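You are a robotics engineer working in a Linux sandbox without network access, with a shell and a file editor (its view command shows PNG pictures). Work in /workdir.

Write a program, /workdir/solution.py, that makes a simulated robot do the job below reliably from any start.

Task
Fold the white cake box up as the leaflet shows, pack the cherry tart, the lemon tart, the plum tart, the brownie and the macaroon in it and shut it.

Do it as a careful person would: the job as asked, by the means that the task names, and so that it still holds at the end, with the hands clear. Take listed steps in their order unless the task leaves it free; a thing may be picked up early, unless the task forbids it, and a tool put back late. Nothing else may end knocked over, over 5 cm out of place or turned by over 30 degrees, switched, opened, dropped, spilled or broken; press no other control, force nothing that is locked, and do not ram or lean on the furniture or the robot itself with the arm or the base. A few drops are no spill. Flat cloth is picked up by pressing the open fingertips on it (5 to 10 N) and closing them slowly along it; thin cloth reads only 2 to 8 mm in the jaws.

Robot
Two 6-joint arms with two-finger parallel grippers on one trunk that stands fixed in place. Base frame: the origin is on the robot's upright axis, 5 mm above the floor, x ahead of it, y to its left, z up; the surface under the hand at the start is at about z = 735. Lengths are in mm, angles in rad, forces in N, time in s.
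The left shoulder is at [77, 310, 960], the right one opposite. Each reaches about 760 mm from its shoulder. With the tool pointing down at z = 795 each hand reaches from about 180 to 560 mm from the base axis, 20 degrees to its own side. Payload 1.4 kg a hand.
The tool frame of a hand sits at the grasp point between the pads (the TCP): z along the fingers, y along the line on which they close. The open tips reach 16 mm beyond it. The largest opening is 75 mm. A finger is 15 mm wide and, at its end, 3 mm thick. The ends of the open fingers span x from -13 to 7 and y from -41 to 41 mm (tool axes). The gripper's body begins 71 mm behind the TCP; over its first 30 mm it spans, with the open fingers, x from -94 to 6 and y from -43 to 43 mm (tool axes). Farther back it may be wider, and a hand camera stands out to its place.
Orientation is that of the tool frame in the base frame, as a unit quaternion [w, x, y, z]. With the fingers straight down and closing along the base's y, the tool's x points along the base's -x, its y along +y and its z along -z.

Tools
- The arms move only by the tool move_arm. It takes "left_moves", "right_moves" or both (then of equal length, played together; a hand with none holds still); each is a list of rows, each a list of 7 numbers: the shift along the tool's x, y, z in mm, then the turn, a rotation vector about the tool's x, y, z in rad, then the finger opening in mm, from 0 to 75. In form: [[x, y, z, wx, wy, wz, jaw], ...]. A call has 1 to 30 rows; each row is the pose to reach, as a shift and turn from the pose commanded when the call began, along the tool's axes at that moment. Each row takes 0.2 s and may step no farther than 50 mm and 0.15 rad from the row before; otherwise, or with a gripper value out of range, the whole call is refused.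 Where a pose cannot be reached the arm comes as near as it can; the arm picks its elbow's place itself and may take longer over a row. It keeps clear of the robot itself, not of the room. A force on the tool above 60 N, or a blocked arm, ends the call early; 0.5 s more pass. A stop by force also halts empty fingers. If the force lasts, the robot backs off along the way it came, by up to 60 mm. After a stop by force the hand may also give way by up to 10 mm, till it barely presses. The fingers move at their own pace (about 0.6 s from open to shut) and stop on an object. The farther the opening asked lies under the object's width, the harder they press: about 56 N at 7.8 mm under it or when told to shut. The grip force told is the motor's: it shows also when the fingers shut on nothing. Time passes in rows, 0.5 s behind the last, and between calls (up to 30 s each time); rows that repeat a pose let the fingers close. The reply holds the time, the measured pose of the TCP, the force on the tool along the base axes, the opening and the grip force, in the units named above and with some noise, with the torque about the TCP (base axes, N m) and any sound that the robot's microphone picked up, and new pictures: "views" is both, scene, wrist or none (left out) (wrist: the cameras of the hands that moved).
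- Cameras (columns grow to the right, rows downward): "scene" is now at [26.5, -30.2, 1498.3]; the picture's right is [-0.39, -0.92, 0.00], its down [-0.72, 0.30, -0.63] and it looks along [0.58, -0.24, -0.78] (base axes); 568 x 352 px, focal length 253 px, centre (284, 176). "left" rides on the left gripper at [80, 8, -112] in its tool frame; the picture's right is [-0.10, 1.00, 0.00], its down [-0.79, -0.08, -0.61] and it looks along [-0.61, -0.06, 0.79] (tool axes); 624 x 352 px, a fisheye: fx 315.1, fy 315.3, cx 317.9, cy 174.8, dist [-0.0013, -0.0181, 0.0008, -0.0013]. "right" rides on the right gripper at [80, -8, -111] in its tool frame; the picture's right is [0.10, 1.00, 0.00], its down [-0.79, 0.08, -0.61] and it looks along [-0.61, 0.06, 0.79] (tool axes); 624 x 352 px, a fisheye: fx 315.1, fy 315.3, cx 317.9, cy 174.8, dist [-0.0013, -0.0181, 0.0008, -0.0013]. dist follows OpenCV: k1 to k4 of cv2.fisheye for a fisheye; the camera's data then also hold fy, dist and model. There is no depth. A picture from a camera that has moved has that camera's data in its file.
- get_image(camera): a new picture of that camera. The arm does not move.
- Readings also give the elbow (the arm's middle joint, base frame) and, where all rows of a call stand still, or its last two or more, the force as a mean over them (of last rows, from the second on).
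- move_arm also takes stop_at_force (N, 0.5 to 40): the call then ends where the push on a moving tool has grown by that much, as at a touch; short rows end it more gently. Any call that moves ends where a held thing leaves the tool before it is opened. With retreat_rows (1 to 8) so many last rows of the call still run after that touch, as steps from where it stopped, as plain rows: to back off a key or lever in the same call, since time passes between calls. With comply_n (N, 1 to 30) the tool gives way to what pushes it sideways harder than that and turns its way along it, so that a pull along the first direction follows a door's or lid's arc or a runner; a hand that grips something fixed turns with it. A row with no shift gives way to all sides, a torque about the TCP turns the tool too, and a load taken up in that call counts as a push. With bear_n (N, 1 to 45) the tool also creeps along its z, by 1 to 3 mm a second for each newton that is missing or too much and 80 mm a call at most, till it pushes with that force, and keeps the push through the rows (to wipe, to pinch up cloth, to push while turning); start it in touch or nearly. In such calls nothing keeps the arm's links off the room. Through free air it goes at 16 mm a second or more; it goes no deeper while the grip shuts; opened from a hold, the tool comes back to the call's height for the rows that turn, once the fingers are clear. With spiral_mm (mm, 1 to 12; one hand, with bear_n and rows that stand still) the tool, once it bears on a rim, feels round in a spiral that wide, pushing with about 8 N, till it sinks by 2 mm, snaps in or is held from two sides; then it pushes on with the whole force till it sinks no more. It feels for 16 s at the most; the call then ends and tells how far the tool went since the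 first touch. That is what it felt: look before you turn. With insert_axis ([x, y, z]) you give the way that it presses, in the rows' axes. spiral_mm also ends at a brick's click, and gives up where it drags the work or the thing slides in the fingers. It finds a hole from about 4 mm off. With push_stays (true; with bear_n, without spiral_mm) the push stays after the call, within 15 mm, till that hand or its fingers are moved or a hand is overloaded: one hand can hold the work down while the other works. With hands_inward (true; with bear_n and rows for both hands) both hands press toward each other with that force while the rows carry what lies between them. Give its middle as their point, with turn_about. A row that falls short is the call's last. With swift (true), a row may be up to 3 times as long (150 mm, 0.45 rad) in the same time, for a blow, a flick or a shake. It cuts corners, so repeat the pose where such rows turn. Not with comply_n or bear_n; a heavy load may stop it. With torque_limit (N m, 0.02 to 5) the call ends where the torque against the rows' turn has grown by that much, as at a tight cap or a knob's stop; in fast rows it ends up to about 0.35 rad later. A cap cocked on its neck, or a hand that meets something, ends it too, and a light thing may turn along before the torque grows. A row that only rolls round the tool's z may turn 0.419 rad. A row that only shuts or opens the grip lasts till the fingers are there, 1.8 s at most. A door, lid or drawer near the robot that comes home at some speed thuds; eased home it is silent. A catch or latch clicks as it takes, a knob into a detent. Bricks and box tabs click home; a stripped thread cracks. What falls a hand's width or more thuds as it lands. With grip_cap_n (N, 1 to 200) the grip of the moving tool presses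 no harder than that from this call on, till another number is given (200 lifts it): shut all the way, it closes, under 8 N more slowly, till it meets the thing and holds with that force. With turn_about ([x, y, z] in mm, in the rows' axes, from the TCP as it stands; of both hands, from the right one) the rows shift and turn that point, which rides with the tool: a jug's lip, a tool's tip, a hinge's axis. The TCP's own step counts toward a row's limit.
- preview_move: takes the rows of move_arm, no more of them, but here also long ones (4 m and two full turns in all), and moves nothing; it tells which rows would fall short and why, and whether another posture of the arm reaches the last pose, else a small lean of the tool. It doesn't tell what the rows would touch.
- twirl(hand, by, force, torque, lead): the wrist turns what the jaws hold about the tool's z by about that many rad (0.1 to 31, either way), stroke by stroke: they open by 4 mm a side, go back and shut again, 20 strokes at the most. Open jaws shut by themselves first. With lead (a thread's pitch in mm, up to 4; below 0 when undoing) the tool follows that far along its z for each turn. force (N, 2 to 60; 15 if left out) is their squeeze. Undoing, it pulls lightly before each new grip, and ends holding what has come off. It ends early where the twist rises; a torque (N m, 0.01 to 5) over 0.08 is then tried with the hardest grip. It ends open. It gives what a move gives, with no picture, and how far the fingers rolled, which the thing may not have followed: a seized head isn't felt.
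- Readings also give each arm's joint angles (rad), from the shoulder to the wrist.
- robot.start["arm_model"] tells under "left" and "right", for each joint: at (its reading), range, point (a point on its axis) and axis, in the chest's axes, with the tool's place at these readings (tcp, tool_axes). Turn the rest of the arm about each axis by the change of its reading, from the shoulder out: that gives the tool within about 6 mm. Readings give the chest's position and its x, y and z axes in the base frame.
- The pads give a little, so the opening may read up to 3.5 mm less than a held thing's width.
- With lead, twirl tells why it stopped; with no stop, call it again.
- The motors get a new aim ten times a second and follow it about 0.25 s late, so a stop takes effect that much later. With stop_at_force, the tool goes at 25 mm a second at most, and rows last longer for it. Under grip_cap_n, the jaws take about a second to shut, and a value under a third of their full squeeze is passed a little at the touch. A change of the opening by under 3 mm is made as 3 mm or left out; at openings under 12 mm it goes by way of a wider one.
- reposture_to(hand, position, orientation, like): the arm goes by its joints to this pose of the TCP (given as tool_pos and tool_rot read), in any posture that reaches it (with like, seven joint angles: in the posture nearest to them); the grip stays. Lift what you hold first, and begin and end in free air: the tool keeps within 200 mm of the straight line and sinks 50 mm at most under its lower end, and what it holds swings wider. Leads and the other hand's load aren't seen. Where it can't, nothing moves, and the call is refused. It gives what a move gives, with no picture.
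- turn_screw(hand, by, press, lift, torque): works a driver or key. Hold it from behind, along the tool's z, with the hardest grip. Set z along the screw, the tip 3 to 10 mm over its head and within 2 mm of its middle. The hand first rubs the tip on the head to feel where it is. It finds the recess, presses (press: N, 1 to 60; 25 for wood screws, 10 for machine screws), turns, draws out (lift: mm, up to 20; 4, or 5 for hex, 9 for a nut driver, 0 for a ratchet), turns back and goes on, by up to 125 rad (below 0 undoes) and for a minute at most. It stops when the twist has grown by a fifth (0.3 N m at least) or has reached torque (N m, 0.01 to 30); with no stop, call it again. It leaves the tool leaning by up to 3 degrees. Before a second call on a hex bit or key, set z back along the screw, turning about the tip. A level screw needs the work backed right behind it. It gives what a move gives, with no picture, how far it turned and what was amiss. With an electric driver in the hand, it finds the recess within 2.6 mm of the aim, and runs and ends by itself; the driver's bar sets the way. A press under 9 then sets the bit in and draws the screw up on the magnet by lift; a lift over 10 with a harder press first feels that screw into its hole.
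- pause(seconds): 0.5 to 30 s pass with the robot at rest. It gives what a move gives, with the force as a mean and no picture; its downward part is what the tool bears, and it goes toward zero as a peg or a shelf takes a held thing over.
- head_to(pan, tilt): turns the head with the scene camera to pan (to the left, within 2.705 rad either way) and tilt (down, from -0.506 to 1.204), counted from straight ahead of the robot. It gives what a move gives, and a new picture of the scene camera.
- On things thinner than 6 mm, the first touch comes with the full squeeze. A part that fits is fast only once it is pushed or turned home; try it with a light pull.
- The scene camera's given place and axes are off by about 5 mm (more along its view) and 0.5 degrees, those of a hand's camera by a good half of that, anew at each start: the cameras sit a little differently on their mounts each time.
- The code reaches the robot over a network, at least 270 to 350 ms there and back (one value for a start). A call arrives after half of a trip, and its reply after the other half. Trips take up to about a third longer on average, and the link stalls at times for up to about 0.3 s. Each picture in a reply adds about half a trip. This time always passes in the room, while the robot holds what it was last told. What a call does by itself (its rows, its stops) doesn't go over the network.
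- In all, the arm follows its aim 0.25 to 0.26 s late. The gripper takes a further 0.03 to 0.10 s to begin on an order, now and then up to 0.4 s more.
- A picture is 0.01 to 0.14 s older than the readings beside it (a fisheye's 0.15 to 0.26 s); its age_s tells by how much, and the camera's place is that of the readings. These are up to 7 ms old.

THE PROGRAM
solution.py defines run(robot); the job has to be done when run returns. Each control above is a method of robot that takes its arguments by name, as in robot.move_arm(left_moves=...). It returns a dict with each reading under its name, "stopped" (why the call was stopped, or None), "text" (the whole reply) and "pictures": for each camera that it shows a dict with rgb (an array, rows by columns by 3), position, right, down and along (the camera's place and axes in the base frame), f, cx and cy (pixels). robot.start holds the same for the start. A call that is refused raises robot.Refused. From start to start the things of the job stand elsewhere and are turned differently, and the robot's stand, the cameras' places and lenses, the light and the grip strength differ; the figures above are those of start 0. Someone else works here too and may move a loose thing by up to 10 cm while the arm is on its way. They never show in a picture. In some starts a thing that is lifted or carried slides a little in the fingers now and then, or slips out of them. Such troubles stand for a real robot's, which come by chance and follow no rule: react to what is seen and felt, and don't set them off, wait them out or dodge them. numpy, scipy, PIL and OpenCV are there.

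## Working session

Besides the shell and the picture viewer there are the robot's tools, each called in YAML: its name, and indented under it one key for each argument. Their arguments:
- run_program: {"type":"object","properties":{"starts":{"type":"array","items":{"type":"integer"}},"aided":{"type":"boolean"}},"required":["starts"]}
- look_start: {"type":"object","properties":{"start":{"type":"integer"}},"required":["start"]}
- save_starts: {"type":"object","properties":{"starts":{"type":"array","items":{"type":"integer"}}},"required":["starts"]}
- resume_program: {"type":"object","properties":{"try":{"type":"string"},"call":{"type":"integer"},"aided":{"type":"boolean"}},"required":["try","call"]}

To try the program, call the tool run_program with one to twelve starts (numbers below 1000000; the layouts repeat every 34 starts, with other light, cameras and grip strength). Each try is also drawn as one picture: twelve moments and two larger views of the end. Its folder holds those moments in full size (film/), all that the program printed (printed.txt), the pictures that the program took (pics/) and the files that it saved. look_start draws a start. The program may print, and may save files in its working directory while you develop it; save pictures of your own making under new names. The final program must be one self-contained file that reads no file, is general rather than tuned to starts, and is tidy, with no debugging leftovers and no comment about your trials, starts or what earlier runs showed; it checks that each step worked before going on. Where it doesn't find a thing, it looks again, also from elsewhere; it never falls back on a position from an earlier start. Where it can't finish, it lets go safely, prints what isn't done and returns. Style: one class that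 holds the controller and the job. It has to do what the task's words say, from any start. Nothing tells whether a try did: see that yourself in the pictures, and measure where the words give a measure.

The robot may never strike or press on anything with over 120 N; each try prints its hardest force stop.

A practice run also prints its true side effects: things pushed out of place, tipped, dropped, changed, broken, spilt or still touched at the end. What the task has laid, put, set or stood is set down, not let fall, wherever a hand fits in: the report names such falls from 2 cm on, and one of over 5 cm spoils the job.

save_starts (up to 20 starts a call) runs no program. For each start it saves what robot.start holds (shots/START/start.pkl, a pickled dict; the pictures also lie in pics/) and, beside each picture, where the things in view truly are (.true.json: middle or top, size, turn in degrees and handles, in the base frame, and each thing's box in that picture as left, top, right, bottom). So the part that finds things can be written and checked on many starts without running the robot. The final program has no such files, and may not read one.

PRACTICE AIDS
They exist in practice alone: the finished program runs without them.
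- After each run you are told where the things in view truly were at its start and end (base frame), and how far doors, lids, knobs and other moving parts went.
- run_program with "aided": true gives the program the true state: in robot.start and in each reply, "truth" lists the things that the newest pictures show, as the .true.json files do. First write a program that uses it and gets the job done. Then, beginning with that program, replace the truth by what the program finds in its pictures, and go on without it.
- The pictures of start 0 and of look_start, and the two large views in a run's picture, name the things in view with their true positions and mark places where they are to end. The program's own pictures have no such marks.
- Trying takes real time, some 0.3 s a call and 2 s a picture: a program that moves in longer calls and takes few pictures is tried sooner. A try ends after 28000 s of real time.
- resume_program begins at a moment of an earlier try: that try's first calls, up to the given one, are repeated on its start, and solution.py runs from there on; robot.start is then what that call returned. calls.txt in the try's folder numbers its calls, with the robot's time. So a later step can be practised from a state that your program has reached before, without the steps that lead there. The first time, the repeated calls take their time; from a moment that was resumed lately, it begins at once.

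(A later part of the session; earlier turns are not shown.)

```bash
        if self.angle(name) < enough:
            raise Trouble('a flap springs back too far')

    # ------------------------------------------------------------------ holding the card down

    def holding(self, hold, height=0., press=0.):
        """A shut fingertip on the card; a hold names a crease, a stance, how far out from it, and the tilt."""
        name, stance, out, tilt = hold
        return self.fingertip(self.crease(name), stance, (out, CARD + .04 * abs(tilt) + height), tilt, 0, (0, -press))

    def hold_down(self, hold):
        hand, at = hold[1].hand, partial(self.holding, hold)
        self.hover(hand, lambda: at(65))
        self.move(**{hand: [at(65), at(6), at(-1)._replace(speed=30), at(0, PRESS)]}, speed=100, hold=1)

    def lift_off(self, hand):
        """Stops pressing, opens the jaws if they grip, and parks the hand."""
        way, width = self.goal[hand], self.reading[hand + '_gripper_width']
        jaw = min(width + 18, 75.) if width > 3 else way.jaw
        if way.push.any() or jaw > way.jaw + 3:
            self.move(**{hand: [way._replace(jaw=jaw), way._replace(jaw=jaw, push=way.push / 6), Way(way.pose, jaw)]}, hold=1)
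        self.park(hand)

    # ------------------------------------------------------------------ the ears

    def ear_ways(self, name, stance):
        """The back of the inner finger hooks the ear round, the jaws pinch it to its side wall and let it go."""
        side = PANELS[name][0]
        frame, sense = self.crease(side), -np.prod(np.sign(PANELS[name][1]))
        flare = LENGTH[side] * np.cos(np.radians(np.clip(self.angle(side), 75, 90)))

        def at(inner, outer, beyond, height=12):
            return self.astride(frame, stance._replace(along=sense * (83.2 + beyond)), inner, 0, inner + outer, height)

        pinch = 6.5 if name.startswith('bear') else 22.5
        path = finer([(-17 - flare, 29 + flare, 36), (2 - flare, 10 + flare, 36), (20, 10 + flare, 30), (33, 9 + flare, 5),
                      (28, 4, -18), (pinch, 1.5, -28)], 3)
        away = finer([path[-1], (30, 2, -24), (52, 2, -20)], 3)
        return (at(*path[0], 62), [at(*point) for point in path],
                [at(*point) for point in away] + [at(52, 16, -20), at(52, 16, -20, 62), at(37, 38, 5, 75)])

    def ear_stances(self, names):
        """A hold for one hand, and for the other a stance at each ear."""
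        points, chosen = self.obstacles(box=False), {}

        def ear_room(name, held, stance):
            above, sweep, away = self.ear_ways(name, stance)
            return self.room(stance.hand, [above, *sweep[::5], away[-3], away[-1]], points, held)

        def room(hold):
            hand, held = hold[1].hand, self.holding(hold, 0, PRESS)
            least, chosen[hold] = self.room(hand, [held, self.holding(hold, 65)], points), []
            for name in names:
                if least > 0:
                    own, stance = self.roomiest(self.stances([OTHER[hand]], [0], (20, 10, 30, 0)), partial(ear_room, name, held))
                    least = min(least, own)
                    chosen[hold].append(stance)
            return least

        holds = [(name, stance, out, -35) for name, hand, out in (('front', 'left', 70), ('back', 'right', 150))
                 for stance in self.stances([hand], [0], (0, 20))]
        least, hold = self.roomiest(holds, room)
        return least, (hold, chosen.get(hold))

    def fold_ears(self, names, choice):
        hold, stances = choice
        hand, enough = OTHER[hold[1].hand], 85 if names[0].startswith('bear') else 66
        for each in HANDS:
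            self.calibrate(each)
        self.park(hand)
        self.hold_down(hold)
        for name, stance in zip(names, stances):
            for _ in range(3):
                if self.angle(name) < enough:
                    self.hover(hand, lambda: self.ear_ways(name, stance)[0])
                    above, sweep, away = self.ear_ways(name, stance)
                    self.move(**{hand: [above] + sweep}, speed=60, hold=5, grip=10)
                    reply = self.move(**{hand: away}, speed=80, hold=2, grip=200, views='both')
                    self.loosen(**{name: (enough + 8, 8)})
                    self.see(reply, PANELS[name][0], name)
            if self.angle(name) < enough:
                raise Trouble('an ear springs back too far')
        self.lift_off(OTHER[hand])

    # ------------------------------------------------------------------ the front wall

    def roll_ways(self, stance):
        """With the outer fingertip braced on the table before the wall, the inner finger rolls the inner wall over."""
        frame = self.crease('front')

        def at(lean, jaw, height=0., press=0., out=8.5):
            return self.fingertip(frame, stance, (out, height), -lean, jaw, (0, -press), jaw / 2 + 2.5)

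        path = finer([(56, 75), (48, 67), (40, 57), (32, 47), (25, 37), (18, 27), (15, 20)], 3)
        return (at(56, 75, 40, out=62), [at(56, 75, 8), at(56, 75, -1)._replace(speed=30), at(56, 75, press=20)],
                [at(*point, press=20) for point in path])

    def roll_stances(self):
        """Stances of the hand that holds the front wall up and of the one that rolls the inner wall over."""
        frame, points = self.crease('front'), self.obstacles(box=False)

        def room(pair):
            holder, roller = pair
            at = partial(self.astride, frame, holder, 34)
            held = at(TILT + 4, 52, press=PRESS)
            least = self.room(holder.hand, [held, at(0, 75, press=PRESS), at(0, 75, 90)], points)
            if least < 0:
                return least
            above, _, roll = self.roll_ways(roller)
            return min(least, self.room(roller.hand, [above, *roll[::9]], points, held),
                       self.ease(roller.hand, self.fingertip(frame, roller, (-4, 70), 0, 40)))

        return self.roomiest([(holder, roller) for roller in self.stances(['left'], (45, -45), (0, 12, 24, -12))
                              for holder in self.stances(['right'], [-50 * np.sign(roller.along)], (12, 0, 22))], room)

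    def roll_over(self, pair):
        holder, roller = pair
        hand = roller.hand
        if self.angle('inner') > 75:
            return
        self.park(hand)
        _, held = self.bend('front', holder, FOLDS['front'][0])
        self.loosen(front=(82, 6), fearR=(93, 6), fearL=(93, 6))
        above = self.roll_ways(roller)[0]
        self.see(self.travel(hand, above.pose, 75., hold=2, views='both'), 'front', 'top')
        if self.angle('front') < 68:
            raise Trouble('the front wall is not held up')
        above, land, roll = self.roll_ways(roller)
        self.move(**{hand: [above] + land}, speed=80, hold=1)
        self.move(**{hand: roll}, speed=35, hold=3, grip=13)
        self.move(**{holder.hand: [held(TILT, 68, press=PRESS), held(TILT, 68, press=6), held(TILT, 68, 4), held(TILT, 68, 70)]},
                  speed=80, grip=200)
        self.loosen(front=(89, 2), top=(78, 5), inner=(101, 5), sideR=(89, 2), sideL=(89, 2), fearR=(90, 1), fearL=(90, 1))
        self.park(holder.hand)
        at = partial(self.fingertip, self.crease('front'), roller)
        self.move(**{hand: [at((-10, 4), -2, 18, (0, -6)), at((-10, 7), 0, 18)]}, speed=40, hold=1)
        self.move(**{hand: [at((-5, 8), 0, 0)]}, hold=5, grip=200)
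        closed = self.reading[hand + '_gripper_width'] < 18
        reply = self.move(**{hand: [at((-5, 8), 0, 40)] * 3 + [at((-5, 70), 0, 40)]}, speed=80, hold=2, views='both')
        self.see(reply, *(() if closed else ('front', 'inner')))
        if not closed:
            raise Trouble('the inner wall did not go down')

    def lock_ways(self, stance):
        """Waypoints that press the wall's top with both fingertips, and others that squeeze and rock the wall."""
        frame = self.crease('front')
        press = partial(self.fingertip, frame @ pose(about(UP, 90), [0, -5, 0]), stance)
        at = partial(self.fingertip, frame, stance)
        return {'press': [press((0, 75), 0, 75), press((0, 50), 0, 75), press((0, 44), 0, 75)._replace(speed=25),
                          *[press((0, 44), 0, 75, (0, -28))] * 3, press((0, 44), 0, 75), press((0, 75), 0, 75)],
                'squeeze': [at((-3.4, 70), 0, 40), at((-3.4, 8), 0, 40), *[at((-3.4, 8), 0, 0)] * 6,
                            *(at((-3.4, 8), tilt, 0, (0, -20)) for tilt in (0, 5, 10, 10, 10, 5, 0)),
                            at((-3.4, 8), 0, 0), *[at((-3.4, 8), 0, 40)] * 3, at((-3.4, 70), 0, 40)]}

    def lock_stances(self):
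        points = self.obstacles(box=False)
        best = {kind: self.roomiest(self.stances(HANDS, [0], (0, 12, 24)),
                                    lambda stance: self.room(stance.hand, self.lock_ways(stance)[kind][::4], points))
                for kind in ('press', 'squeeze')}
        return min(room for room, _ in best.values()), [(kind, stance) for kind, (_, stance) in best.items()]

    def lock(self, choices):
        """Works the double wall till both its tabs have been heard to click."""
        for kind, stance in choices * 2:
            if self.clicks < 2:
                self.park(OTHER[stance.hand])
                self.hover(stance.hand, lambda: self.lock_ways(stance)[kind][0])
                self.see(self.move(**{stance.hand: self.lock_ways(stance)[kind]}, speed=70, hold=2, views='both'))
        if self.clicks < 2:
            raise Trouble('the tabs did not click home')

    # ------------------------------------------------------------------ the back wall

    def raise_ways(self, stance):
        """A shut fingertip gets under the far end of the lid, swings it up about the back crease and lets it back."""
        at = partial(self.fingertip, self.crease('back'), stance, tilt=-50, jaw=0)
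        path = finer([(236, 2.2), (208, 2.5), (205, 30), (180, 60), (180, 91), (180, 91), (180, 58), (190, 24)], 5)
        return [at((240, 60))] + [at(polar(*point)) for point in path] + [at((245, 75))]

    def raise_stances(self):
        points = self.obstacles(box=False)
        least, stance = self.roomiest(self.stances(['right'], (0, 30, -30), (12, 0, 24)),
                                      lambda option: self.room('right', self.raise_ways(option)[::5], points))
        if least < 0:
            return least, None
        upright = self.raise_ways(stance)[21]
        holds = [('back', option, -45, 18) for option in self.stances(['left'], (0, 30), (12, 24, 0))]
        own, hold = self.roomiest(holds, lambda option: self.room(
            'left', [self.holding(option, 0, PRESS), self.holding(option, 65)], points, upright))
        return min(least, own), (hold, stance)

    def raise_back(self, choice):
        hold, stance = choice
        self.park('right')
        self.hold_down(hold)
        self.hover('right', lambda: self.raise_ways(stance)[0])
        reply = self.move(right=self.raise_ways(stance), speed=80, hold=2, views='both')
        self.loosen(back=(38, 8))
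        self.see(reply, 'back')
        if self.angle('back') < 22:
            raise Trouble('the back wall did not come up')
        self.park('right')
        self.lift_off('left')
E
cat > dev/p5_plan.py <<'E'

    # ------------------------------------------------------------------ moving the box to where the arms reach

    @staticmethod
    def laid(places, points):
        """Points of the box frame, seen from above, for each place (x, y, yaw) of the box."""
        spots = (places[:, 0] + 1j * places[:, 1])[:, None] + np.exp(1j * places[:, 2:]) * (points[:, 0] + 1j * points[:, 1])
        return np.dstack([spots.real, spots.imag])

    def footing(self, places):
        """For places of the box: how far it keeps from other things, and how far its floor and all of it are on the table."""
        points = apply(inverse(self.box()), self.box_points())[:, :2]
        hull = points[ConvexHull(points).vertices]
        outline = cells(self.laid(places, finer([*hull, hull[0]], 6)))
        floor = cells(self.laid(places, np.array(PANELS['floor'][3])))
        return sample(self.free, outline).min(1), sample(self.table, floor).min(1), sample(self.table, outline).min(1)

    def slide_path(self, target):
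        """Places along the shortest clear way for the box to the target; None if there is none."""
        middle = apply(inverse(self.box()), self.box_points()).mean(0, keepdims=True)
        ends = np.array([self.x[PLACE], target])
        ends[:, :2] = self.laid(ends, middle)[:, 0]
        turn, paths = wrapped(target[2] - self.x[5]), []
        for by in [turn] + [turn - 2 * np.pi * np.sign(turn)] * int(abs(turn) > 2):
            ends[1, 2] = ends[0, 2] + by
            for dx, dy, share in product(range(-120, 121, 30), range(-120, 121, 30), (.5, .1, .9)):
                via = np.array([*ends[:, :2].mean(0) + [dx, dy], ends[0, 2] + by * share])
                paths.append(finer([ends[0], via, ends[1]], 6 + int(4 * abs(turn))))
        paths = np.array(sorted(paths, key=lambda path: np.linalg.norm(np.diff(path, axis=0) * [1, 1, 150], axis=1).sum()))
        places = paths.reshape(-1, 3)
        places[:, :2] = self.laid(places, -middle)[:, 0]
        free, floor, _ = (part.reshape(len(paths), -1) for part in self.footing(places))
        clear = (free.min(1) > min(free[0, 0] - 1, 12)) & (floor.min(1) > min(floor[0, 0] - 1, -60))
        return places.reshape(paths.shape)[clear.argmax()] if clear.any() else None

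    def pinching(self, grip, place, height=18, jaw=0):
        """The jaws upright round a wall of the box, if that lay at the place."""
        name, stance = grip
        x = self.x.copy()
        x[PLACE] = place
        return self.fingertip(self.box(x) @ inverse(self.box()) @ self.crease(name), stance,
                              (-3.4 if name == 'front' else 1, height), 0, jaw)

    def slide_grip(self, path):
        """The wall and stance by which the box gets farthest along a path, and that part of the path."""
        points, best = self.obstacles(box=False), (1, None)
        walls = [name for name in ('sideR', 'sideL', 'front') if self.angle(name) > 70]
        for stance, name in product(self.stances(('right', 'left'), (0, 35, -35), (0, 15, 28)), walls):
            if self.room(stance.hand, [self.pinching((name, stance), path[0], 70, 44)], points) > 3:
                count = 0
                while count < len(path) and self.room(
                        stance.hand, [self.pinching((name, stance), path[count], z) for z in (18, 70)], points) > 3:
                    count += 1
                best = max(best, (count, (name, stance)), key=lambda item: item[0])
                if count == len(path):
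                    break
        return best[1], path[:best[0]]

    def slide(self, target):
        """Takes the box by a standing wall and slides it to a place, with new grips as they are needed."""
        for _ in range(6):
            if np.linalg.norm(target[:2] - self.x[:2]) < 8 and abs(wrapped(target[2] - self.x[5])) < .05:
                return
            path = self.slide_path(target)
            grip, path = (None, None) if path is None else self.slide_grip(path)
            if grip is None:
                break
            hand, at = grip[1].hand, partial(self.pinching, grip)
            self.calibrate(hand)
            self.park(OTHER[hand])
            self.hover(hand, lambda: at(self.x[PLACE], 70, 44))
            if np.linalg.norm(path[0, :2] - self.x[:2]) > 10:
                continue
            here, there = self.x[PLACE], path[-1]
            self.move(**{hand: [at(here, 70, 44), at(here, 18, 44), at(here)]}, speed=80, hold=5, grip=25)
            if self.reading[hand + '_gripper_width'] > 14:
                raise Trouble('the jaws did not close on the wall')
            self.move(**{hand: [at(place) for place in path[1:]]}, speed=70, hold=2)
            self.x[PLACE] = there
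            self.see(self.move(**{hand: [at(there, 18, 44)] * 3 + [at(there, 70, 44)]}, speed=80, hold=2, grip=200, views='both'))
        raise Trouble('the box cannot be slid to where the arms reach it')

    def prospects(self, place, steps, needed=ENOUGH):
        """For how many of the steps in a row there is room with the box at a place; the fraction tells how much."""
        saved, least, count = self.x, AMPLE, 0
        self.x = saved.copy()
        self.x[PLACE] = place
        for step in steps:
            room = step.plan()[0]
            if room < needed:
                break
            least, count = min(least, room), count + 1
        self.x = saved
        return count and count + least / AMPLE / 2

    def best_place(self, steps):
        """A free place for the box at which the most steps can be done; None if the first can be done nowhere."""
        shifts = np.array(list(product(range(-75, 136, 15), range(-225, 126, 25), np.radians(range(-40, 41, 8)))))
        places = WORKPLACE + shifts
        free, floor, whole = self.footing(places)
        cost = ((shifts / [30, 60, .22]) ** 2).sum(1) + np.clip(20 - whole, 0, 60) / 12
        places = places[[i for i in np.argsort(cost) if free[i] > 18 and floor[i] > 8]]
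        best = (0, None)
        for place in [*places[:24], *places[24:300:8], *places[300::25]]:
            merit = self.prospects(place, steps, ENOUGH + 6)
            if merit > best[0] and self.slide_path(place) is not None:
                best = (merit, place)
            if best[0] > len(steps):
                break
        return best[1]

    def make_room(self, steps):
        """Slides the box if the first of the steps lacks room. Returns how the hands stand for that step."""
        room, choice = steps[0].plan()
        if room < ENOUGH and max(self.angle('sideR'), self.angle('sideL')) > 70:
            place = self.best_place(steps)
            if place is not None:
                self.slide(place)
                room, choice = steps[0].plan()
        if room < 0:
            raise Trouble('the arms do not reach')
        return choice
E
cat > dev/p8_job.py <<'E'

    # ------------------------------------------------------------------ the job

    def steps(self):
        def flap(what, name):
            return Step(what, partial(self.flap_stance, name), partial(self.fold_flap, name))

        def ears(what, *names):
            return Step(what, partial(self.ear_stances, names), partial(self.fold_ears, names))

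        sides = [flap('fold the right side up', 'sideR'), flap('fold the left side up', 'sideL')]
        return [*sorted(sides, key=lambda step: -step.plan()[0]),
                ears('fold the back ears in', 'bearR', 'bearL'), ears('fold the front ears in', 'fearR', 'fearL'),
                flap('crease the top of the front wall', 'top'), flap('fold the front wall up', 'front'),
                Step('roll the inner wall over', self.roll_stances, self.roll_over),
                Step('lock the tabs', self.lock_stances, self.lock),
                flap('fold the right wing in', 'wingR'), flap('fold the left wing in', 'wingL'),
                flap('fold the flap in', 'flap'), Step('fold the back wall up', self.raise_stances, self.raise_back)]

    def let_go(self):
        """Takes both hands off the work and parks them."""
        for hand in sorted(HANDS, key=lambda each: self.goal[each].push.any()):
            try:
                self.lift_off(hand)
            except (Trouble, self.robot.Refused) as trouble:
                print(f'The {hand} hand could not be parked: {trouble}.')

    def work(self):
        steps = []
        try:
            self.survey()
            steps = self.steps()
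            while steps:
                steps[0].do(self.make_room(steps))
                steps.pop(0)
        except Trouble as trouble:
            print(f'Stopped, since {trouble}. Not done: {", ".join(step.what for step in steps) or "everything"}.')
            raise
        self.let_go()
E
cat > dev/dbg.py <<'E'
import pickle, time, sys, copy, traceback
np.set_printoptions(precision=1,suppress=True,linewidth=220)
TN={'right front ear':'fearR','left front ear':'fearL','right back ear':'bearR','left back ear':'bearL','right side':'sideR','left side':'sideL','front wall':'front','wall top':'top','inner wall':'inner','back wall':'back','lid':'lid','lid flap':'flap','right lid wing':'wingR','left lid wing':'wingL'}
def FAKE(s): return type(s.robot).__name__=='Fake'
def short(c):
    if isinstance(c,Stance): return f'{c.hand[0]}{c.flip:+d}/{c.along:.0f}/{c.pitch}'
    if isinstance(c,(tuple,list)): return '('+' '.join(map(short,c))+')'
    return f'{c:.0f}' if isinstance(c,float) else str(c)
class Dev(CakeBoxPacker):
    def __init__(s,robot):
        s.log=[]; s.truth={}; s.tt={}; s.ncall=0; s.lines=[]; s.left=None
        super().__init__(robot)
        if 'STATE' in globals():
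            import base64,zlib; st=pickle.loads(zlib.decompress(base64.b64decode(STATE))); s.__dict__.update(st); s.goal={h:Way(*g) for h,g in s.goal.items()}; s.reading.update(robot.start if not FAKE(s) else {})
        s.note(robot.start); s.log.append(('start',robot.start,None))
    def say(s,*a):
        s.lines.append(f'{s.ncall:3d} '+' '.join(map(str,a)))
    def state(s):
        d={k:copy.deepcopy(v) if k not in('table','free','scenery') else v for k,v in s.__dict__.items() if k not in('robot','log','rims','skin','hulls','goal','reading','lines')}
        d['goal']={h:tuple(g) for h,g in s.goal.items()}; d['reading']={k:v for k,v in s.reading.items() if k not in('pictures','truth','text')}; return d
    def note(s,r):
        for t in r.get('truth',[]):
            n=t['name'].replace('white cake box ',''); n=TN.get(n,n); s.truth[n]=t; s.tt[n]=s.ncall
    def call(s,name,**a):
        pre=s.state(); r=super().call(name,**a); s.ncall+=1; s.note(r)
        stack=[f.name for f in traceback.extract_stack()[:-1] if f.name not in('move','call','travel','<lambda>')]
        s.log.append((name,r,dict(pre=pre,n=s.ncall,args=a,tag='/'.join(stack[-3:]))))
        for l in r['text'].split('\n'):
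            if ('reach' in l or 'heard' in l) and not r['stopped']: s.say('!!',l[:150],stack[-1])
        if r['stopped']: s.say('!! stopped',r['stopped'],stack[-1])
        return r
    def errors(s):
        b=s.truth.get('white cake box'); out=''
        if s.tt.get('white cake box')==s.ncall:
            e=s.x[:3]+[0,0,1.5]-b['centre']; y=np.degrees(wrapped(s.x[5]-np.radians(b['yaw'])))
            if abs(e).max()>4.5 or abs(y)>1.5 or b['tilt']: out+=f" ERR box{e} {y:.1f} t{b['tilt']}"
        for n in NAMES[1:]:
            if s.tt.get(n)==s.ncall and abs(s.truth[n]['now']-s.angle(n))>(5 if n not in('top','inner') else 8): out+=f" ERR {n} {s.angle(n):.0f}/{s.truth[n]['now']:.0f}"
        return out
    def see(s,reply,*changed):
        if FAKE(s):
            if 'inner' not in changed and s.angle('inner')>70: s.clicks=2
            return np.ones((2,len(NAMES)))*30
        s.log[-1][2]['see']=(s.x.copy(),s.P.copy(),changed,dict(s.mount)); was=s.x[PLACE]
        t=super().see(reply,*changed); d=s.x[PLACE]-was; d[2]=np.degrees(d[2]); e=s.errors(); q=t[0].sum()/t[1].sum()
        if changed or e or q<.72 or abs(d).max()>5: s.say('  see',f'{q:.2f}',*(f'{n}={s.angle(n):.0f}' for n in changed),f'moved {d}' if abs(d).max()>3 else '',e)
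        return t
    def bend(s,name,st,target):
        r=super().bend(name,st,target); s.say(f"  bend {name} plan {r[0]:.0f} jaw {s.goal[st.hand].jaw:.0f} w {s.reading[st.hand+'_gripper_width']:.0f} g {s.reading[st.hand+'_grasp_force']}"); return r
    def find_fingertips(s,h,p):
        ok=super().find_fingertips(h,p); s.say('  tips',h,ok,s.mount[h]); return ok
    def make_room(s,steps):
        s.left=len(steps); t=time.process_time(); c=super().make_room(steps); s.say(steps[0].what.upper(),short(c),f'room {steps[0].plan()[0]:.0f} cpu {time.process_time()-t:.0f}'); return c
    def slide(s,target):
        s.say('SLIDE',s.x[PLACE]*[1,1,57.3],'->',target*[1,1,57.3]); super().slide(target)
    def slide_grip(s,path):
        g,p=super().slide_grip(path); s.say('  grip',short(g),len(p),'of',len(path)); return g,p
    def survey(s):
        if 'STATE' not in globals(): super().survey()
    def steps(s): return super().steps()[-(s.left or 99):]
    def overlay(s,name,pic,x=None,k=2):
        x=s.x if x is None else x; mask=s.hidden(name,pic)
        im=cv2.resize(pic['rgb'],None,fx=k,fy=k,interpolation=cv2.INTER_CUBIC)
        cs,_=cv2.findContours(cv2.resize(mask.astype(np.uint8),None,fx=k,fy=k),cv2.RETR_LIST,cv2.CHAIN_APPROX_NONE); cv2.drawContours(im,cs,-1,(0,0,255),1)
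        idx,P,uv,n,w=s.view_of_rims(name,pic,mask,x)
        if len(idx):
            way,st=s.edges_near(s.whiteness(pic),mask,uv,n,3)
            for p,g in zip(uv,(st>.2)&(abs(way)<1.5)): cv2.circle(im,tuple(int(v) for v in (p+.5)*k),1,(0,255,0) if g else (255,0,0),-1)
        return im
    def save(s):
        open('notes.txt','w').write('\n'.join(s.lines)+'\n')
        if not FAKE(s): s.log.append(('end',{},dict(pre=s.state(),n=s.ncall+1))); pickle.dump(s.log,open('log.pkl','wb'))
def run(robot):
    s=getattr(robot,'Dev',Dev)(robot) if type(robot).__name__=='Fake' else Dev(robot)
    try: exp(s)
    except Exception as e: s.say('EXC',repr(e),[f'{f.name}:{f.lineno}' for f in traceback.extract_tb(e.__traceback__)][2:])
    s.say('END t',round(s.reading['t']),'cpu',round(time.process_time())); s.save(); return s
E
echo "def exp(s): s.work()" > dev/exp.py; dev/mk.sh; python3 - <<'E'
import json
for n in (0,3,5):
    T={t['name']:t for c in('scene','left','right') for t in json.load(open(f'/workdir/shots/{n}/pics/000_{c}.true.json'))['things']}
    print([(k,v.get('centre'),v.get('size'),v.get('yaw')) for k,v in T.items() if not any(w in k for w in('white','tart','brownie','macaroon'))])
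E
```

```text
[]
[('cooling board', [409.0, 94.0, 737.0], [150.0, 240.0, 12.0], -118.0)]
[]
```

```bash
cd /workdir && python3 - <<'E'
p=open('dev/fake.py').read()
p=p.replace("class Fake:\n","""import glob
def scene_reply(n):
    f=f'/workdir/shots/{n%34}/parked.pkl'
    if not os.path.exists(f):
        for g in sorted(glob.glob('/workdir/runs/0[5-9]*/log.pkl')+glob.glob('/workdir/runs/[1-9]*/log.pkl')):
            if int(g.split('start')[1].split('/')[0])%34==n%34:
                r=[r for k,r,e in pickle.load(open(g,'rb')) if k=='head_to']
                if r: pickle.dump(r[0],open(f,'wb')); break
    return pickle.load(open(f,'rb'))
class FDev(S.Dev):
    def calibrate(s,h): pass
class Fake:
    Dev=FDev
    def head_to(s,**k): return {**s.rep(),'pictures':scene_reply(s.n)['pictures']}
""").replace("    def __init__(s,n):\n","    def __init__(s,n):\n        s.n=n; n%=34\n")
p=p.replace("S.run(f); print('== start',a,'time',round(f.r['t']))","s=S.run(f); print('== start',a); print('\\n'.join(l for l in s.lines if not any(w in l for w in os.environ.get('HIDE','bend').split(','))))")
open('dev/fake.py','w').write(p)
E
time python3 dev/fake.py 5 0
```

```text
== start 5
  2 FOLD THE LEFT SIDE UP r+1/0/0 room 60 cpu 0
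 10 FOLD THE RIGHT SIDE UP r-1/-25/0 room 24 cpu 0
 17 FOLD THE BACK EARS IN ((front l+1/0/0 70 -35) (r-1/0/20 r+1/0/30)) room 10 cpu 0
 28 FOLD THE FRONT EARS IN ((back r-1/0/20 150 -35) (l-1/0/20 l+1/0/30)) room 22 cpu 0
 39 CREASE THE TOP OF THE FRONT WALL r+1/0/0 room 40 cpu 0
 47 FOLD THE FRONT WALL UP r+1/0/0 room 60 cpu 0
 52 SLIDE [ 430.9 -169.6  199.4] -> [ 400. -150.  161.]
 52   grip (sideR r+1/0/0) 17 of 17
 56 ROLL THE INNER WALL OVER (r+1/50/0 l+1/-45/24) room 23 cpu 24
 67 LOCK THE TABS ((press l+1/0/0) (squeeze r+1/0/0)) room 21 cpu 0
 67 SLIDE [ 400. -150.  161.] -> [415. -75. 185.]
 67   grip (sideR r+1/0/0) 15 of 15
 72 FOLD THE RIGHT WING IN r-1/0/-12 room 28 cpu 0
 80 FOLD THE LEFT WING IN r+1/0/0 room 60 cpu 0
 87 FOLD THE FLAP IN r-1/0/0 room 60 cpu 0
 93 FOLD THE BACK WALL UP ((back l-1/0/12 -45 18) r-1/0/12) room 21 cpu 0
103 END t 438 cpu 30
Stopped, since the arms do not reach. Not done: roll the inner wall over, lock the tabs, fold the right wing in, fold the left wing in, fold the flap in, fold the back wall up.
== start 0
  2 FOLD THE LEFT SIDE UP r+1/0/0 room 60 cpu 0
 10 FOLD THE RIGHT SIDE UP r+1/-25/0 room 22 cpu 0
 18 FOLD THE BACK EARS IN ((front l+1/0/0 70 -35) (r+1/0/20 r+1/0/20)) room 38 cpu 0
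 32 FOLD THE FRONT EARS IN ((front l+1/0/20 70 -35) (r+1/0/30 r-1/0/30)) room 20 cpu 0
 43 CREASE THE TOP OF THE FRONT WALL r+1/0/0 room 60 cpu 0
 50 FOLD THE FRONT WALL UP r+1/0/0 room 60 cpu 0
 55 EXC Trouble('the arms do not reach') ['work:1396', 'make_room:1454', 'make_room:1361']
 55 END t 242 cpu 51
real	0m51.622s
user	0m50.653s
sys	0m0.120s
```

```bash
cd /workdir && cat > /tmp/a.py <<'E'
import sys; sys.path.insert(0,'/workdir/dev')
from fake import *
from solution import *
s=FDev(Fake(5)); s.x[2]=745
for pl in ((422,-174,199),(415,-75,185),(450,-150,180),(415,-75,170),(450,-100,200)):
    s.x[PLACE]=pl[0],pl[1],np.radians(pl[2]); frame=s.crease('front'); pts=s.obstacles(False); out=[]
    for roller in s.stances(['left'], (45, -45), (0, 12, 24, -12)):
      for holder in s.stances(['right'], [-50 * np.sign(roller.along)], (12, 0, 22)):
        at = partial(s.astride, frame, holder, 34); held = at(TILT + 4, 52, press=PRESS)
        a=s.room(holder.hand, [held, at(0, 75, press=PRESS), at(0, 75, 90)], pts)
        above, _, roll = s.roll_ways(roller); W=[above,*roll[::9]]
        e=[round(s.ease('left',w)) for w in W+[s.fingertip(frame, roller, (-4, 70), 0, 40),s.fingertip(frame, roller, (-4, 8), 0, 40)]]; c=[round(s.clearance('left',w,pts,held)) for w in W]
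        out.append((min(a,*e[:4],*c),short((holder,roller)),round(a),e,c))
    print(pl); [print('  ',*o[1:]) for o in sorted(out,key=lambda o:-o[0])[:4]]
E
python3 /tmp/a.py
```

```text
Traceback (most recent call last):
  File "/tmp/a.py", line 12, in <module>
    e=[round(s.ease('left',w)) for w in W+[s.fingertip(frame, roller, (-4, 70), 0, 40),s.fingertip(frame, roller, (-4, 8), 0, 40)]]; c=[round(s.clearance('left',w,pts,held)) for w in W]
                                                                                                                                              ~~~~~~~~~~~^^^^^^^^^^^^^^^^^^^
  File "/workdir/solution.py", line 429, in clearance
    other_parts, other_links = self.arm_points(OTHER[hand], other)
                               ~~~~~~~~~~~~~~~^^^^^^^^^^^^^^^^^^^^
  File "/workdir/solution.py", line 419, in arm_points
    tool, _, joints = self.forward(hand, q + self.x[OFFSETS[hand]])
                                         ~~^~~~~~~~~~~~~~~~~~~~~~~
TypeError: unsupported operand type(s) for +: 'NoneType' and 'float'
```

```bash
cd /workdir && sed -i 's/^        above, _, roll/        if a<-100: continue\n        above, _, roll/' /tmp/a.py && python3 /tmp/a.py
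```

```text
(422, -174, 199)
   (r+1/-50/12 l+1/45/0) 16 [252, 264, 275, 167, -1000, -1000] [33, 22, 19, 11]
   (r+1/-50/12 l+1/45/-12) 16 [189, 205, 209, 1, -1000, -1000] [35, 26, 27, 23]
   (r+1/-50/0 l+1/45/-12) 60 [189, 205, 209, 1, -1000, -1000] [26, 8, 8, 10]
   (r+1/-50/12 l+1/45/12) 16 [223, 240, 274, 240, -1000, -17] [31, 14, 9, 0]
(415, -75, 185)
   (r+1/-50/12 l+1/45/-12) 14 [138, 143, 163, 35, -1000, -1000] [35, 26, 27, 23]
   (r+1/-50/12 l+1/45/0) 14 [161, 177, 281, 211, 3, 76] [33, 22, 19, 11]
   (r+1/-50/0 l+1/45/-12) 60 [138, 143, 163, 35, -1000, -1000] [26, 8, 8, 10]
   (r+1/-50/12 l+1/45/12) 14 [200, 225, 328, 283, 150, 205] [31, 14, 9, 0]
(450, -150, 180)
   (r+1/50/12 l+1/-45/24) 60 [200, 216, 287, 325, 212, 266] [51, 10, 17, 13]
   (r+1/50/22 l+1/-45/24) 60 [200, 216, 287, 325, 212, 266] [44, 10, 13, 7]
   (r+1/-50/22 l+1/45/12) 7 [209, 230, 214, 89, -1000, -1000] [44, 29, 18, 10]
   (r+1/-50/12 l+1/45/12) 47 [209, 230, 214, 89, -1000, -1000] [31, 14, 9, 0]
(415, -75, 170)
   (r+1/50/12 l+1/-45/24) 28 [192, 178, 214, 253, 301, 331] [51, 19, 14, 13]
   (r+1/50/22 l+1/-45/24) 56 [192, 178, 214, 253, 301, 331] [44, 19, 13, 7]
   (r+1/-50/12 l+1/45/0) 1 [143, 148, 133, 44, -1000, -1000] [33, 22, 19, 11]
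   (r+1/-50/12 l+1/45/12) 1 [158, 174, 275, 234, 111, 152] [31, 14, 9, 0]
(450, -100, 200)
   (r+1/-50/12 l+1/45/-12) 42 [163, 178, 233, 98, -1000, -1000] [35, 26, 27, 23]
   (r+1/-50/12 l+1/45/0) 42 [215, 235, 293, 222, -1000, -17] [33, 22, 19, 11]
   (r+1/-50/0 l+1/45/-12) 60 [163, 178, 233, 98, -1000, -1000] [26, 8, 8, 10]
   (r+1/-50/22 l+1/45/0) 6 [215, 235, 293, 222, -1000, -17] [44, 37, 31, 18]
```

```bash
cd /workdir && python3 - <<'E'
p=open('dev/p4_fold.py').read()
p=p.replace("""            return min(least, self.room(roller.hand, [above, *roll[::9]], points, held),
                       self.ease(roller.hand, self.fingertip(frame, roller, (-4, 70), 0, 40)))
""","""            return min(least, self.room(roller.hand, [above, *roll[::9]], points, held), self.upright(roller)[0])
""")
p=p.replace('''    def roll_stances(self):''','''    def upright(self, stance):
        """The room and the stance for the same hand when it stands upright over the front wall."""
        return self.roomiest([stance._replace(pitch=stance.pitch + more) for more in (0, 8, 16, 24)], lambda option: min(
            self.ease(stance.hand, self.fingertip(self.crease('front'), option, (-4, z), 0, 40)) for z in (4, 70)))

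    def roll_stances(self):''')
p=p.replace("at = partial(self.fingertip, self.crease('front'), roller)\n","at = partial(self.fingertip, self.crease('front'), self.upright(roller)[1])\n")
p=p.replace("(45, -45), (0, 12, 24, -12))","(45, -45), (0, 12, 24))")
open('dev/p4_fold.py','w').write(p)
p=open('dev/p0_head.py').read().replace("AMPLE, ENOUGH = 20., 8.","AMPLE, ENOUGH = 20., 4."); open('dev/p0_head.py','w').write(p)
p=open('dev/p5_plan.py').read().replace("def prospects(self, place, steps, needed=ENOUGH)","def prospects(self, place, steps)").replace("room < needed","room < ENOUGH + 5").replace("self.prospects(place, steps, ENOUGH + 6)","self.prospects(place, steps)"); open('dev/p5_plan.py','w').write(p)
E
dev/mk.sh; cat > dev/fk.sh <<'E'
#!/bin/bash
# compact fake runs, two at a time
cd /workdir; export OMP_NUM_THREADS=1 OPENBLAS_NUM_THREADS=1
printf '%s\n' "$@" | xargs -P2 -I{} sh -c 'python3 dev/fake.py {} > /tmp/fk_{}.txt 2>&1'
for n in "$@"; do echo "== $n: $(grep -E 'SLIDE|EXC|grip|END|Error|DRAG' /tmp/fk_$n.txt | sed 's/  */ /g' | tr '\n' ';' | cut -c1-${W:-420})"; done
E
chmod +x dev/fk.sh; time dev/fk.sh 0 1 2 3 4 5 6 7 8 9 10 11
```

```text
== 0:  89 SLIDE [ 450.2 -250.8 178.6] -> [ 445. -125. 177.]; 89 grip (sideR r+1/0/0) 13 of 13;105 END t 449 cpu 6;
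== 1:  2 EXC Trouble('the arms do not reach') ['work:1400', 'make_room:1458', 'make_room:1365']; 2 END t 5 cpu 2;
== 2:  10 SLIDE [359.5 -86. 202.1] -> [ 400. -150. 177.]; 10 grip (sideL r+1/0/0) 15 of 15; 67 SLIDE [ 400. -150. 177.] -> [385. -75. 185.]; 67 grip (sideR r+1/0/0) 13 of 13;104 END t 443 cpu 19;
== 3:  16 SLIDE [ 355.2 -300.5 202.2] -> [ 385. -275. 177.]; 16 grip (sideR r+1/0/0) 15 of 15; 59 SLIDE [ 385. -275. 177.] -> [ 400. -225. 161.]; 59 grip (sideR r+1/0/0) 15 of 15; 74 SLIDE [ 400. -225. 161.] -> [ 415. -150. 185.]; 74 grip (sideR r+1/0/0) 15 of 15;112 END t 473 cpu 30;
== 4:  9 SLIDE [495.5 -9.2 170.8] -> [445. -75. 169.]; 9 grip (sideR r+1/0/0) 13 of 13; 31 SLIDE [445. -75. 169.] -> [ 460. -100. 193.]; 31 grip (sideR r+1/0/0) 15 of 15; 55 END t 230 cpu 28;
== 5:  85 SLIDE [ 430.9 -169.6 199.4] -> [415. -75. 185.]; 85 grip (sideR r+1/0/0) 15 of 15; 99 END t 425 cpu 6;
== 6:  10 SLIDE [ 466.6 -127.6 190. ] -> [ 430. -100. 185.]; 10 grip (sideR r+1/0/0) 13 of 13;102 END t 435 cpu 7;
== 7:  9 SLIDE [ 468.2 -308.7 159.5] -> [ 415. -150. 193.]; 9 grip (sideR r+1/0/0) 17 of 17; 92 SLIDE [ 415. -150. 193.] -> [430. -75. 185.]; 92 grip (sideR r+1/0/0) 13 of 13;106 END t 443 cpu 22;
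== 8:  16 SLIDE [ 516.6 -175.7 151.3] -> [ 430. -275. 161.]; 16 grip (sideR r+1/0/0) 13 of 13; 73 SLIDE [ 430. -275. 161.] -> [ 415. -100. 185.]; 73 grip (sideR r+1/0/0) 15 of 15;112 END t 460 cpu 20;
== 9:  9 SLIDE [ 488.2 -239. 11.1] -> [ 505. -175. 161.]; 9 grip (sideL r-1/35/15) 33 of 33; 35 SLIDE [ 505. -175. 161.] -> [ 445. -275. 169.]; 35 grip (sideR r+1/0/0) 13 of 13; 75 SLIDE [ 445. -275. 169.] -> [ 475. -100. 177.]; 75 grip (sideR r+1/0/0) 13 of 13;114 END t 469 cpu 19;
== 10:  27 SLIDE [ 452.3 -122.5 156.9] -> [ 430. -125. 193.]; 27 grip (sideR r+1/0/0) 17 of 17; 87 SLIDE [ 430. -125. 193.] -> [415. -75. 185.]; 87 grip (sideR r+1/0/0) 13 of 13;101 END t 427 cpu 21;
== 11:  10 SLIDE [ 507.5 -222.8 164.4] -> [ 415. -275. 161.]; 10 grip (sideR r+1/0/0) 13 of 13; 75 SLIDE [ 415. -275. 161.] -> [ 430. -100. 185.]; 75 grip (sideR r+1/0/0) 15 of 15;115 END t 472 cpu 14;
real	1m46.728s
user	3m13.363s
sys	0m1.031s
```

```bash
cd /workdir && sed -i "s/'HIDE','bend'/'HIDE','  bend'/" dev/fake.py && python3 dev/fake.py 4 | tail -3; cat > /tmp/a.py <<'E'
import sys; sys.path.insert(0,'/workdir/dev')
from fake import *
from solution import *
s=FDev(Fake(1)); s.survey(); print(s.x[:6]); pts=s.obstacles(False)
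for name in ('sideR','sideL'):
  frame=s.crease(name); out=[]
  for st in s.stances(('right','left'),(0,-25,25,-50,50),(0,12,-12,22,32)):
    at = partial(s.astride, frame, st, 36)
    ways = [s.astride(frame, st, 22, -4, 75, press=PRESS), at(TILT, 18, press=PRESS), at(TILT, 55, press=PRESS), at(0, 75, 75)]
    e=[round(s.ease(st.hand,w)) for w in ways]; c=[round(s.clearance(st.hand,w,pts)) for w in ways]
    out.append((sorted(e+c),short(st),e,c))
  for o in sorted(out,reverse=True)[:5]: print(name,*o[1:])
E
python3 /tmp/a.py
```

```text
 97 FOLD THE FLAP IN r-1/0/0 room 60 cpu 0
103 FOLD THE BACK WALL UP ((back l-1/0/12 -45 18) r-1/0/12) room 28 cpu 0
113 END t 467 cpu 32
[ 502.6 -192.   743.8   -0.     0.     3.5]
sideR r+1/-50/-12 [129, -1000, -6, 133] [52, 60, 60, 60]
sideR r-1/-50/32 [164, -1000, -1000, 162] [60, 60, 60, 60]
sideR r+1/-25/-12 [152, -1000, -1000, 155] [49, 60, 60, 60]
sideR r-1/-50/12 [218, -1000, -1000, 206] [60, -1000, 60, 60]
sideR r-1/0/0 [207, -1000, -1000, 196] [60, -1000, 60, 60]
sideL r-1/-50/-12 [-1000, 195, 193, -1000] [-1000, 60, 60, -1000]
sideL r+1/50/12 [-1000, 190, 188, -1000] [-1000, 60, 60, -1000]
sideL r+1/0/0 [-1000, 183, 182, -1000] [-1000, 60, 60, -1000]
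sideL r-1/-25/-12 [-1000, 180, 178, -1000] [-1000, 60, 60, -1000]
sideL r+1/-50/-12 [-1000, 177, 175, -1000] [-1000, 60, 60, -1000]
```

```bash
cd /workdir && python3 - <<'E'
p=open('dev/p5_plan.py').read()
p=p.replace('''    def prospects(self''','''    def drag(self, step):
        """Draws the flat blank under a fingertip to the nearest place where the step has ample room."""
        shifts = np.array(sorted(product(range(-120, 121, 15), range(-120, 121, 15), [0]), key=np.linalg.norm))[1:]
        places = self.x[PLACE] + shifts
        free, floor, _ = self.footing(places + 10 * unit(shifts))
        shift = next((shift + 10 * unit(shift) for shift, place, clear in zip(shifts, places, np.minimum(free, floor))
                      if clear > 15 and self.prospects(place, [step]) > 1.4), None)
        if shift is None:
            raise Trouble('there is no place at which the arms reach the flat box')
        points = self.obstacles(box=False)

        def ways(option):
            hand, lean = option
            spot = self.box_points().mean(0) + (CARD / 2 + .1 * lean) * UP
            R, force = self.downward(hand, spot, lean=lean), -12 * UP

            def at(offset, push=0 * UP):
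                return Way(pose(R, spot + offset - R @ TIP), 0., np.r_[push, np.cross(R @ TIP, push)])

            return [at(60 * UP), at(5 * UP), at(-UP)._replace(speed=30), at(0, force), at(0, force + 4 * unit(shift)),
                    at(shift, force + 4 * unit(shift)), at(shift, force), at(shift + 3 * UP), at(shift + 70 * UP)]

        room, option = self.roomiest(product(('right', 'left'), (20, 35, 45)), lambda each: self.room(each[0], ways(each), points))
        if room < 0:
            raise Trouble('the flat box is out of reach')
        hand = option[0]
        self.calibrate(hand)
        self.hover(hand, lambda: ways(option)[0])
        reply = self.move(**{hand: ways(option)}, speed=60, hold=2, views='both')
        self.x[PLACE] += shift
        self.loosen(20, 8)
        self.see(reply)

    def prospects(self''')
a=p.index("    def make_room")
p=p[:a]+'''    def make_room(self, steps):
        """Moves the box if the first of the steps lacks room. Returns how the hands stand for that step."""
        room, choice = steps[0].plan()
        if room < ENOUGH:
            if max(self.angle('sideR'), self.angle('sideL')) < 70:
                self.drag(steps[0])
            elif (place := self.best_place(steps)) is not None:
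                self.slide(place)
            room, choice = steps[0].plan()
        if room < 0:
            raise Trouble('the arms do not reach')
        return choice
'''
open('dev/p5_plan.py','w').write(p)
p=open('dev/dbg.py').read()
p=p.replace("    def slide_grip","    def drag(s,step):\n        a=s.x[PLACE]; super().drag(step); s.say('DRAG',a*[1,1,57.3],'->',s.x[PLACE]*[1,1,57.3])\n    def slide_grip")
open('dev/dbg.py','w').write(p)
E
dev/mk.sh; W=900 dev/fk.sh 1 4; python3 --version
```

```text
== 1:  4 DRAG [ 502.6 -192. 198.1] -> [ 462.6 -192. 198.1]; 11 SLIDE [ 462.6 -192. 198.1] -> [ 430. -275. 169.]; 11 grip (sideR r+1/0/0) 17 of 17; 76 SLIDE [ 430. -275. 169.] -> [415. -75. 185.]; 76 grip (sideR r+1/0/0) 15 of 15;113 END t 476 cpu 19;
== 4:  9 SLIDE [495.5 -9.2 170.8] -> [445. -75. 169.]; 9 grip (sideR r+1/0/0) 13 of 13; 31 SLIDE [445. -75. 169.] -> [ 460. -100. 193.]; 31 grip (sideR r+1/0/0) 15 of 15; 55 EXC Trouble('the right arm cannot reach a pose') ['work:1434', 'fold_flap:1035', 'unbend:1025', 'move:373', 'aims:361']; 55 END t 230 cpu 28;
Python 3.13.15
```

```bash
cd /workdir && python3 - <<'E'
p=open('dev/p1_arm.py').read()
p=p.replace("""        return 300 * (np.minimum(both - SPAN[0], SPAN[1] - both) - [.03, .03, .12, .03, .08, .03]).min()
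""","""        to_stretch = 516 * (1 - np.cos((both[:, 2].min() - .24) / 2))
        return min(1.5 * (to_stretch - 2), 300 * (np.minimum(both - SPAN[0], SPAN[1] - both) - [.03, .03, .03, .03, .08, .03]).min())
""")
open('dev/p1_arm.py','w').write(p)
p=open('dev/p4_fold.py').read()
p=p.replace("at(TILT, 55, press=PRESS), at(0, 75, 75)]","at(TILT, 60, press=PRESS), at(0, 75, 75)]").replace("ways = [at(TILT, min(jaw + 15, 75), press=PRESS)","ways = [at(TILT - 4, min(jaw + 15, 75), press=PRESS)")
open('dev/p4_fold.py','w').write(p)
E
dev/mk.sh; W=330 dev/fk.sh 0 1 2 3 4 5 6 7 8 9 10 11 | sed 's/[0-9]* grip[^;]*;//g'
```

```text
== 0:  91 SLIDE [ 450.2 -250.8 178.6] -> [ 445. -125. 177.]; 107 END t 450 cpu 6;
== 1:  4 DRAG [ 502.6 -192. 198.1] -> [ 462.6 -192. 198.1]; 11 SLIDE [ 462.6 -192. 198.1] -> [ 430. -275. 169.];  76 SLIDE [ 430. -275. 169.] -> [415. -75. 185.]; 113 END t 474 cpu 20;
== 2:  10 SLIDE [359.5 -86. 202.1] -> [ 400. -150. 177.];  67 SLIDE [ 400. -150. 177.] -> [385. -75. 185.]; 104 END t 441 cpu 20;
== 3:  16 SLIDE [ 355.2 -300.5 202.2] -> [ 385. -275. 177.];  59 SLIDE [ 385. -275. 177.] -> [ 400. -225. 161.];  74 SLIDE [ 400. -225. 161.] -> [ 415. -150. 185.]; 112 END t 471 cpu 31;
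== 4:  9 SLIDE [495.5 -9.2 170.8] -> [445. -75. 169.];  31 SLIDE [445. -75. 169.] -> [ 460. -100. 193.];  79 SLIDE [ 460. -100. 193.] -> [430. -25. 185.]; 107 END t 440 cpu 30;
== 5:  85 SLIDE [ 430.9 -169.6 199.4] -> [415. -75. 185.];  99 END t 427 cpu 6;
== 6:  10 SLIDE [ 466.6 -127.6 190. ] -> [ 430. -100. 185.]; 104 END t 438 cpu 7;
== 7:  9 SLIDE [ 468.2 -308.7 159.5] -> [ 415. -150. 193.];  92 SLIDE [ 415. -150. 193.] -> [430. -75. 185.]; 106 END t 441 cpu 23;
== 8:  16 SLIDE [ 516.6 -175.7 151.3] -> [ 430. -275. 161.];  73 SLIDE [ 430. -275. 161.] -> [ 415. -100. 185.]; 112 END t 458 cpu 19;
== 9:  9 SLIDE [ 488.2 -239. 11.1] -> [ 505. -200. 169.];  23 SLIDE [ 505. -200. 169.] -> [ 430. -275. 169.];  79 SLIDE [ 430. -275. 169.] -> [ 505. -100. 169.]; 118 END t 492 cpu 21;
== 10:  27 SLIDE [ 452.3 -122.5 156.9] -> [ 430. -125. 193.];  87 SLIDE [ 430. -125. 193.] -> [415. -75. 185.]; 101 END t 422 cpu 24;
== 11:  10 SLIDE [ 507.5 -222.8 164.4] -> [ 415. -275. 161.];  75 SLIDE [ 415. -275. 161.] -> [ 430. -100. 185.]; 115 END t 470 cpu 15;
```

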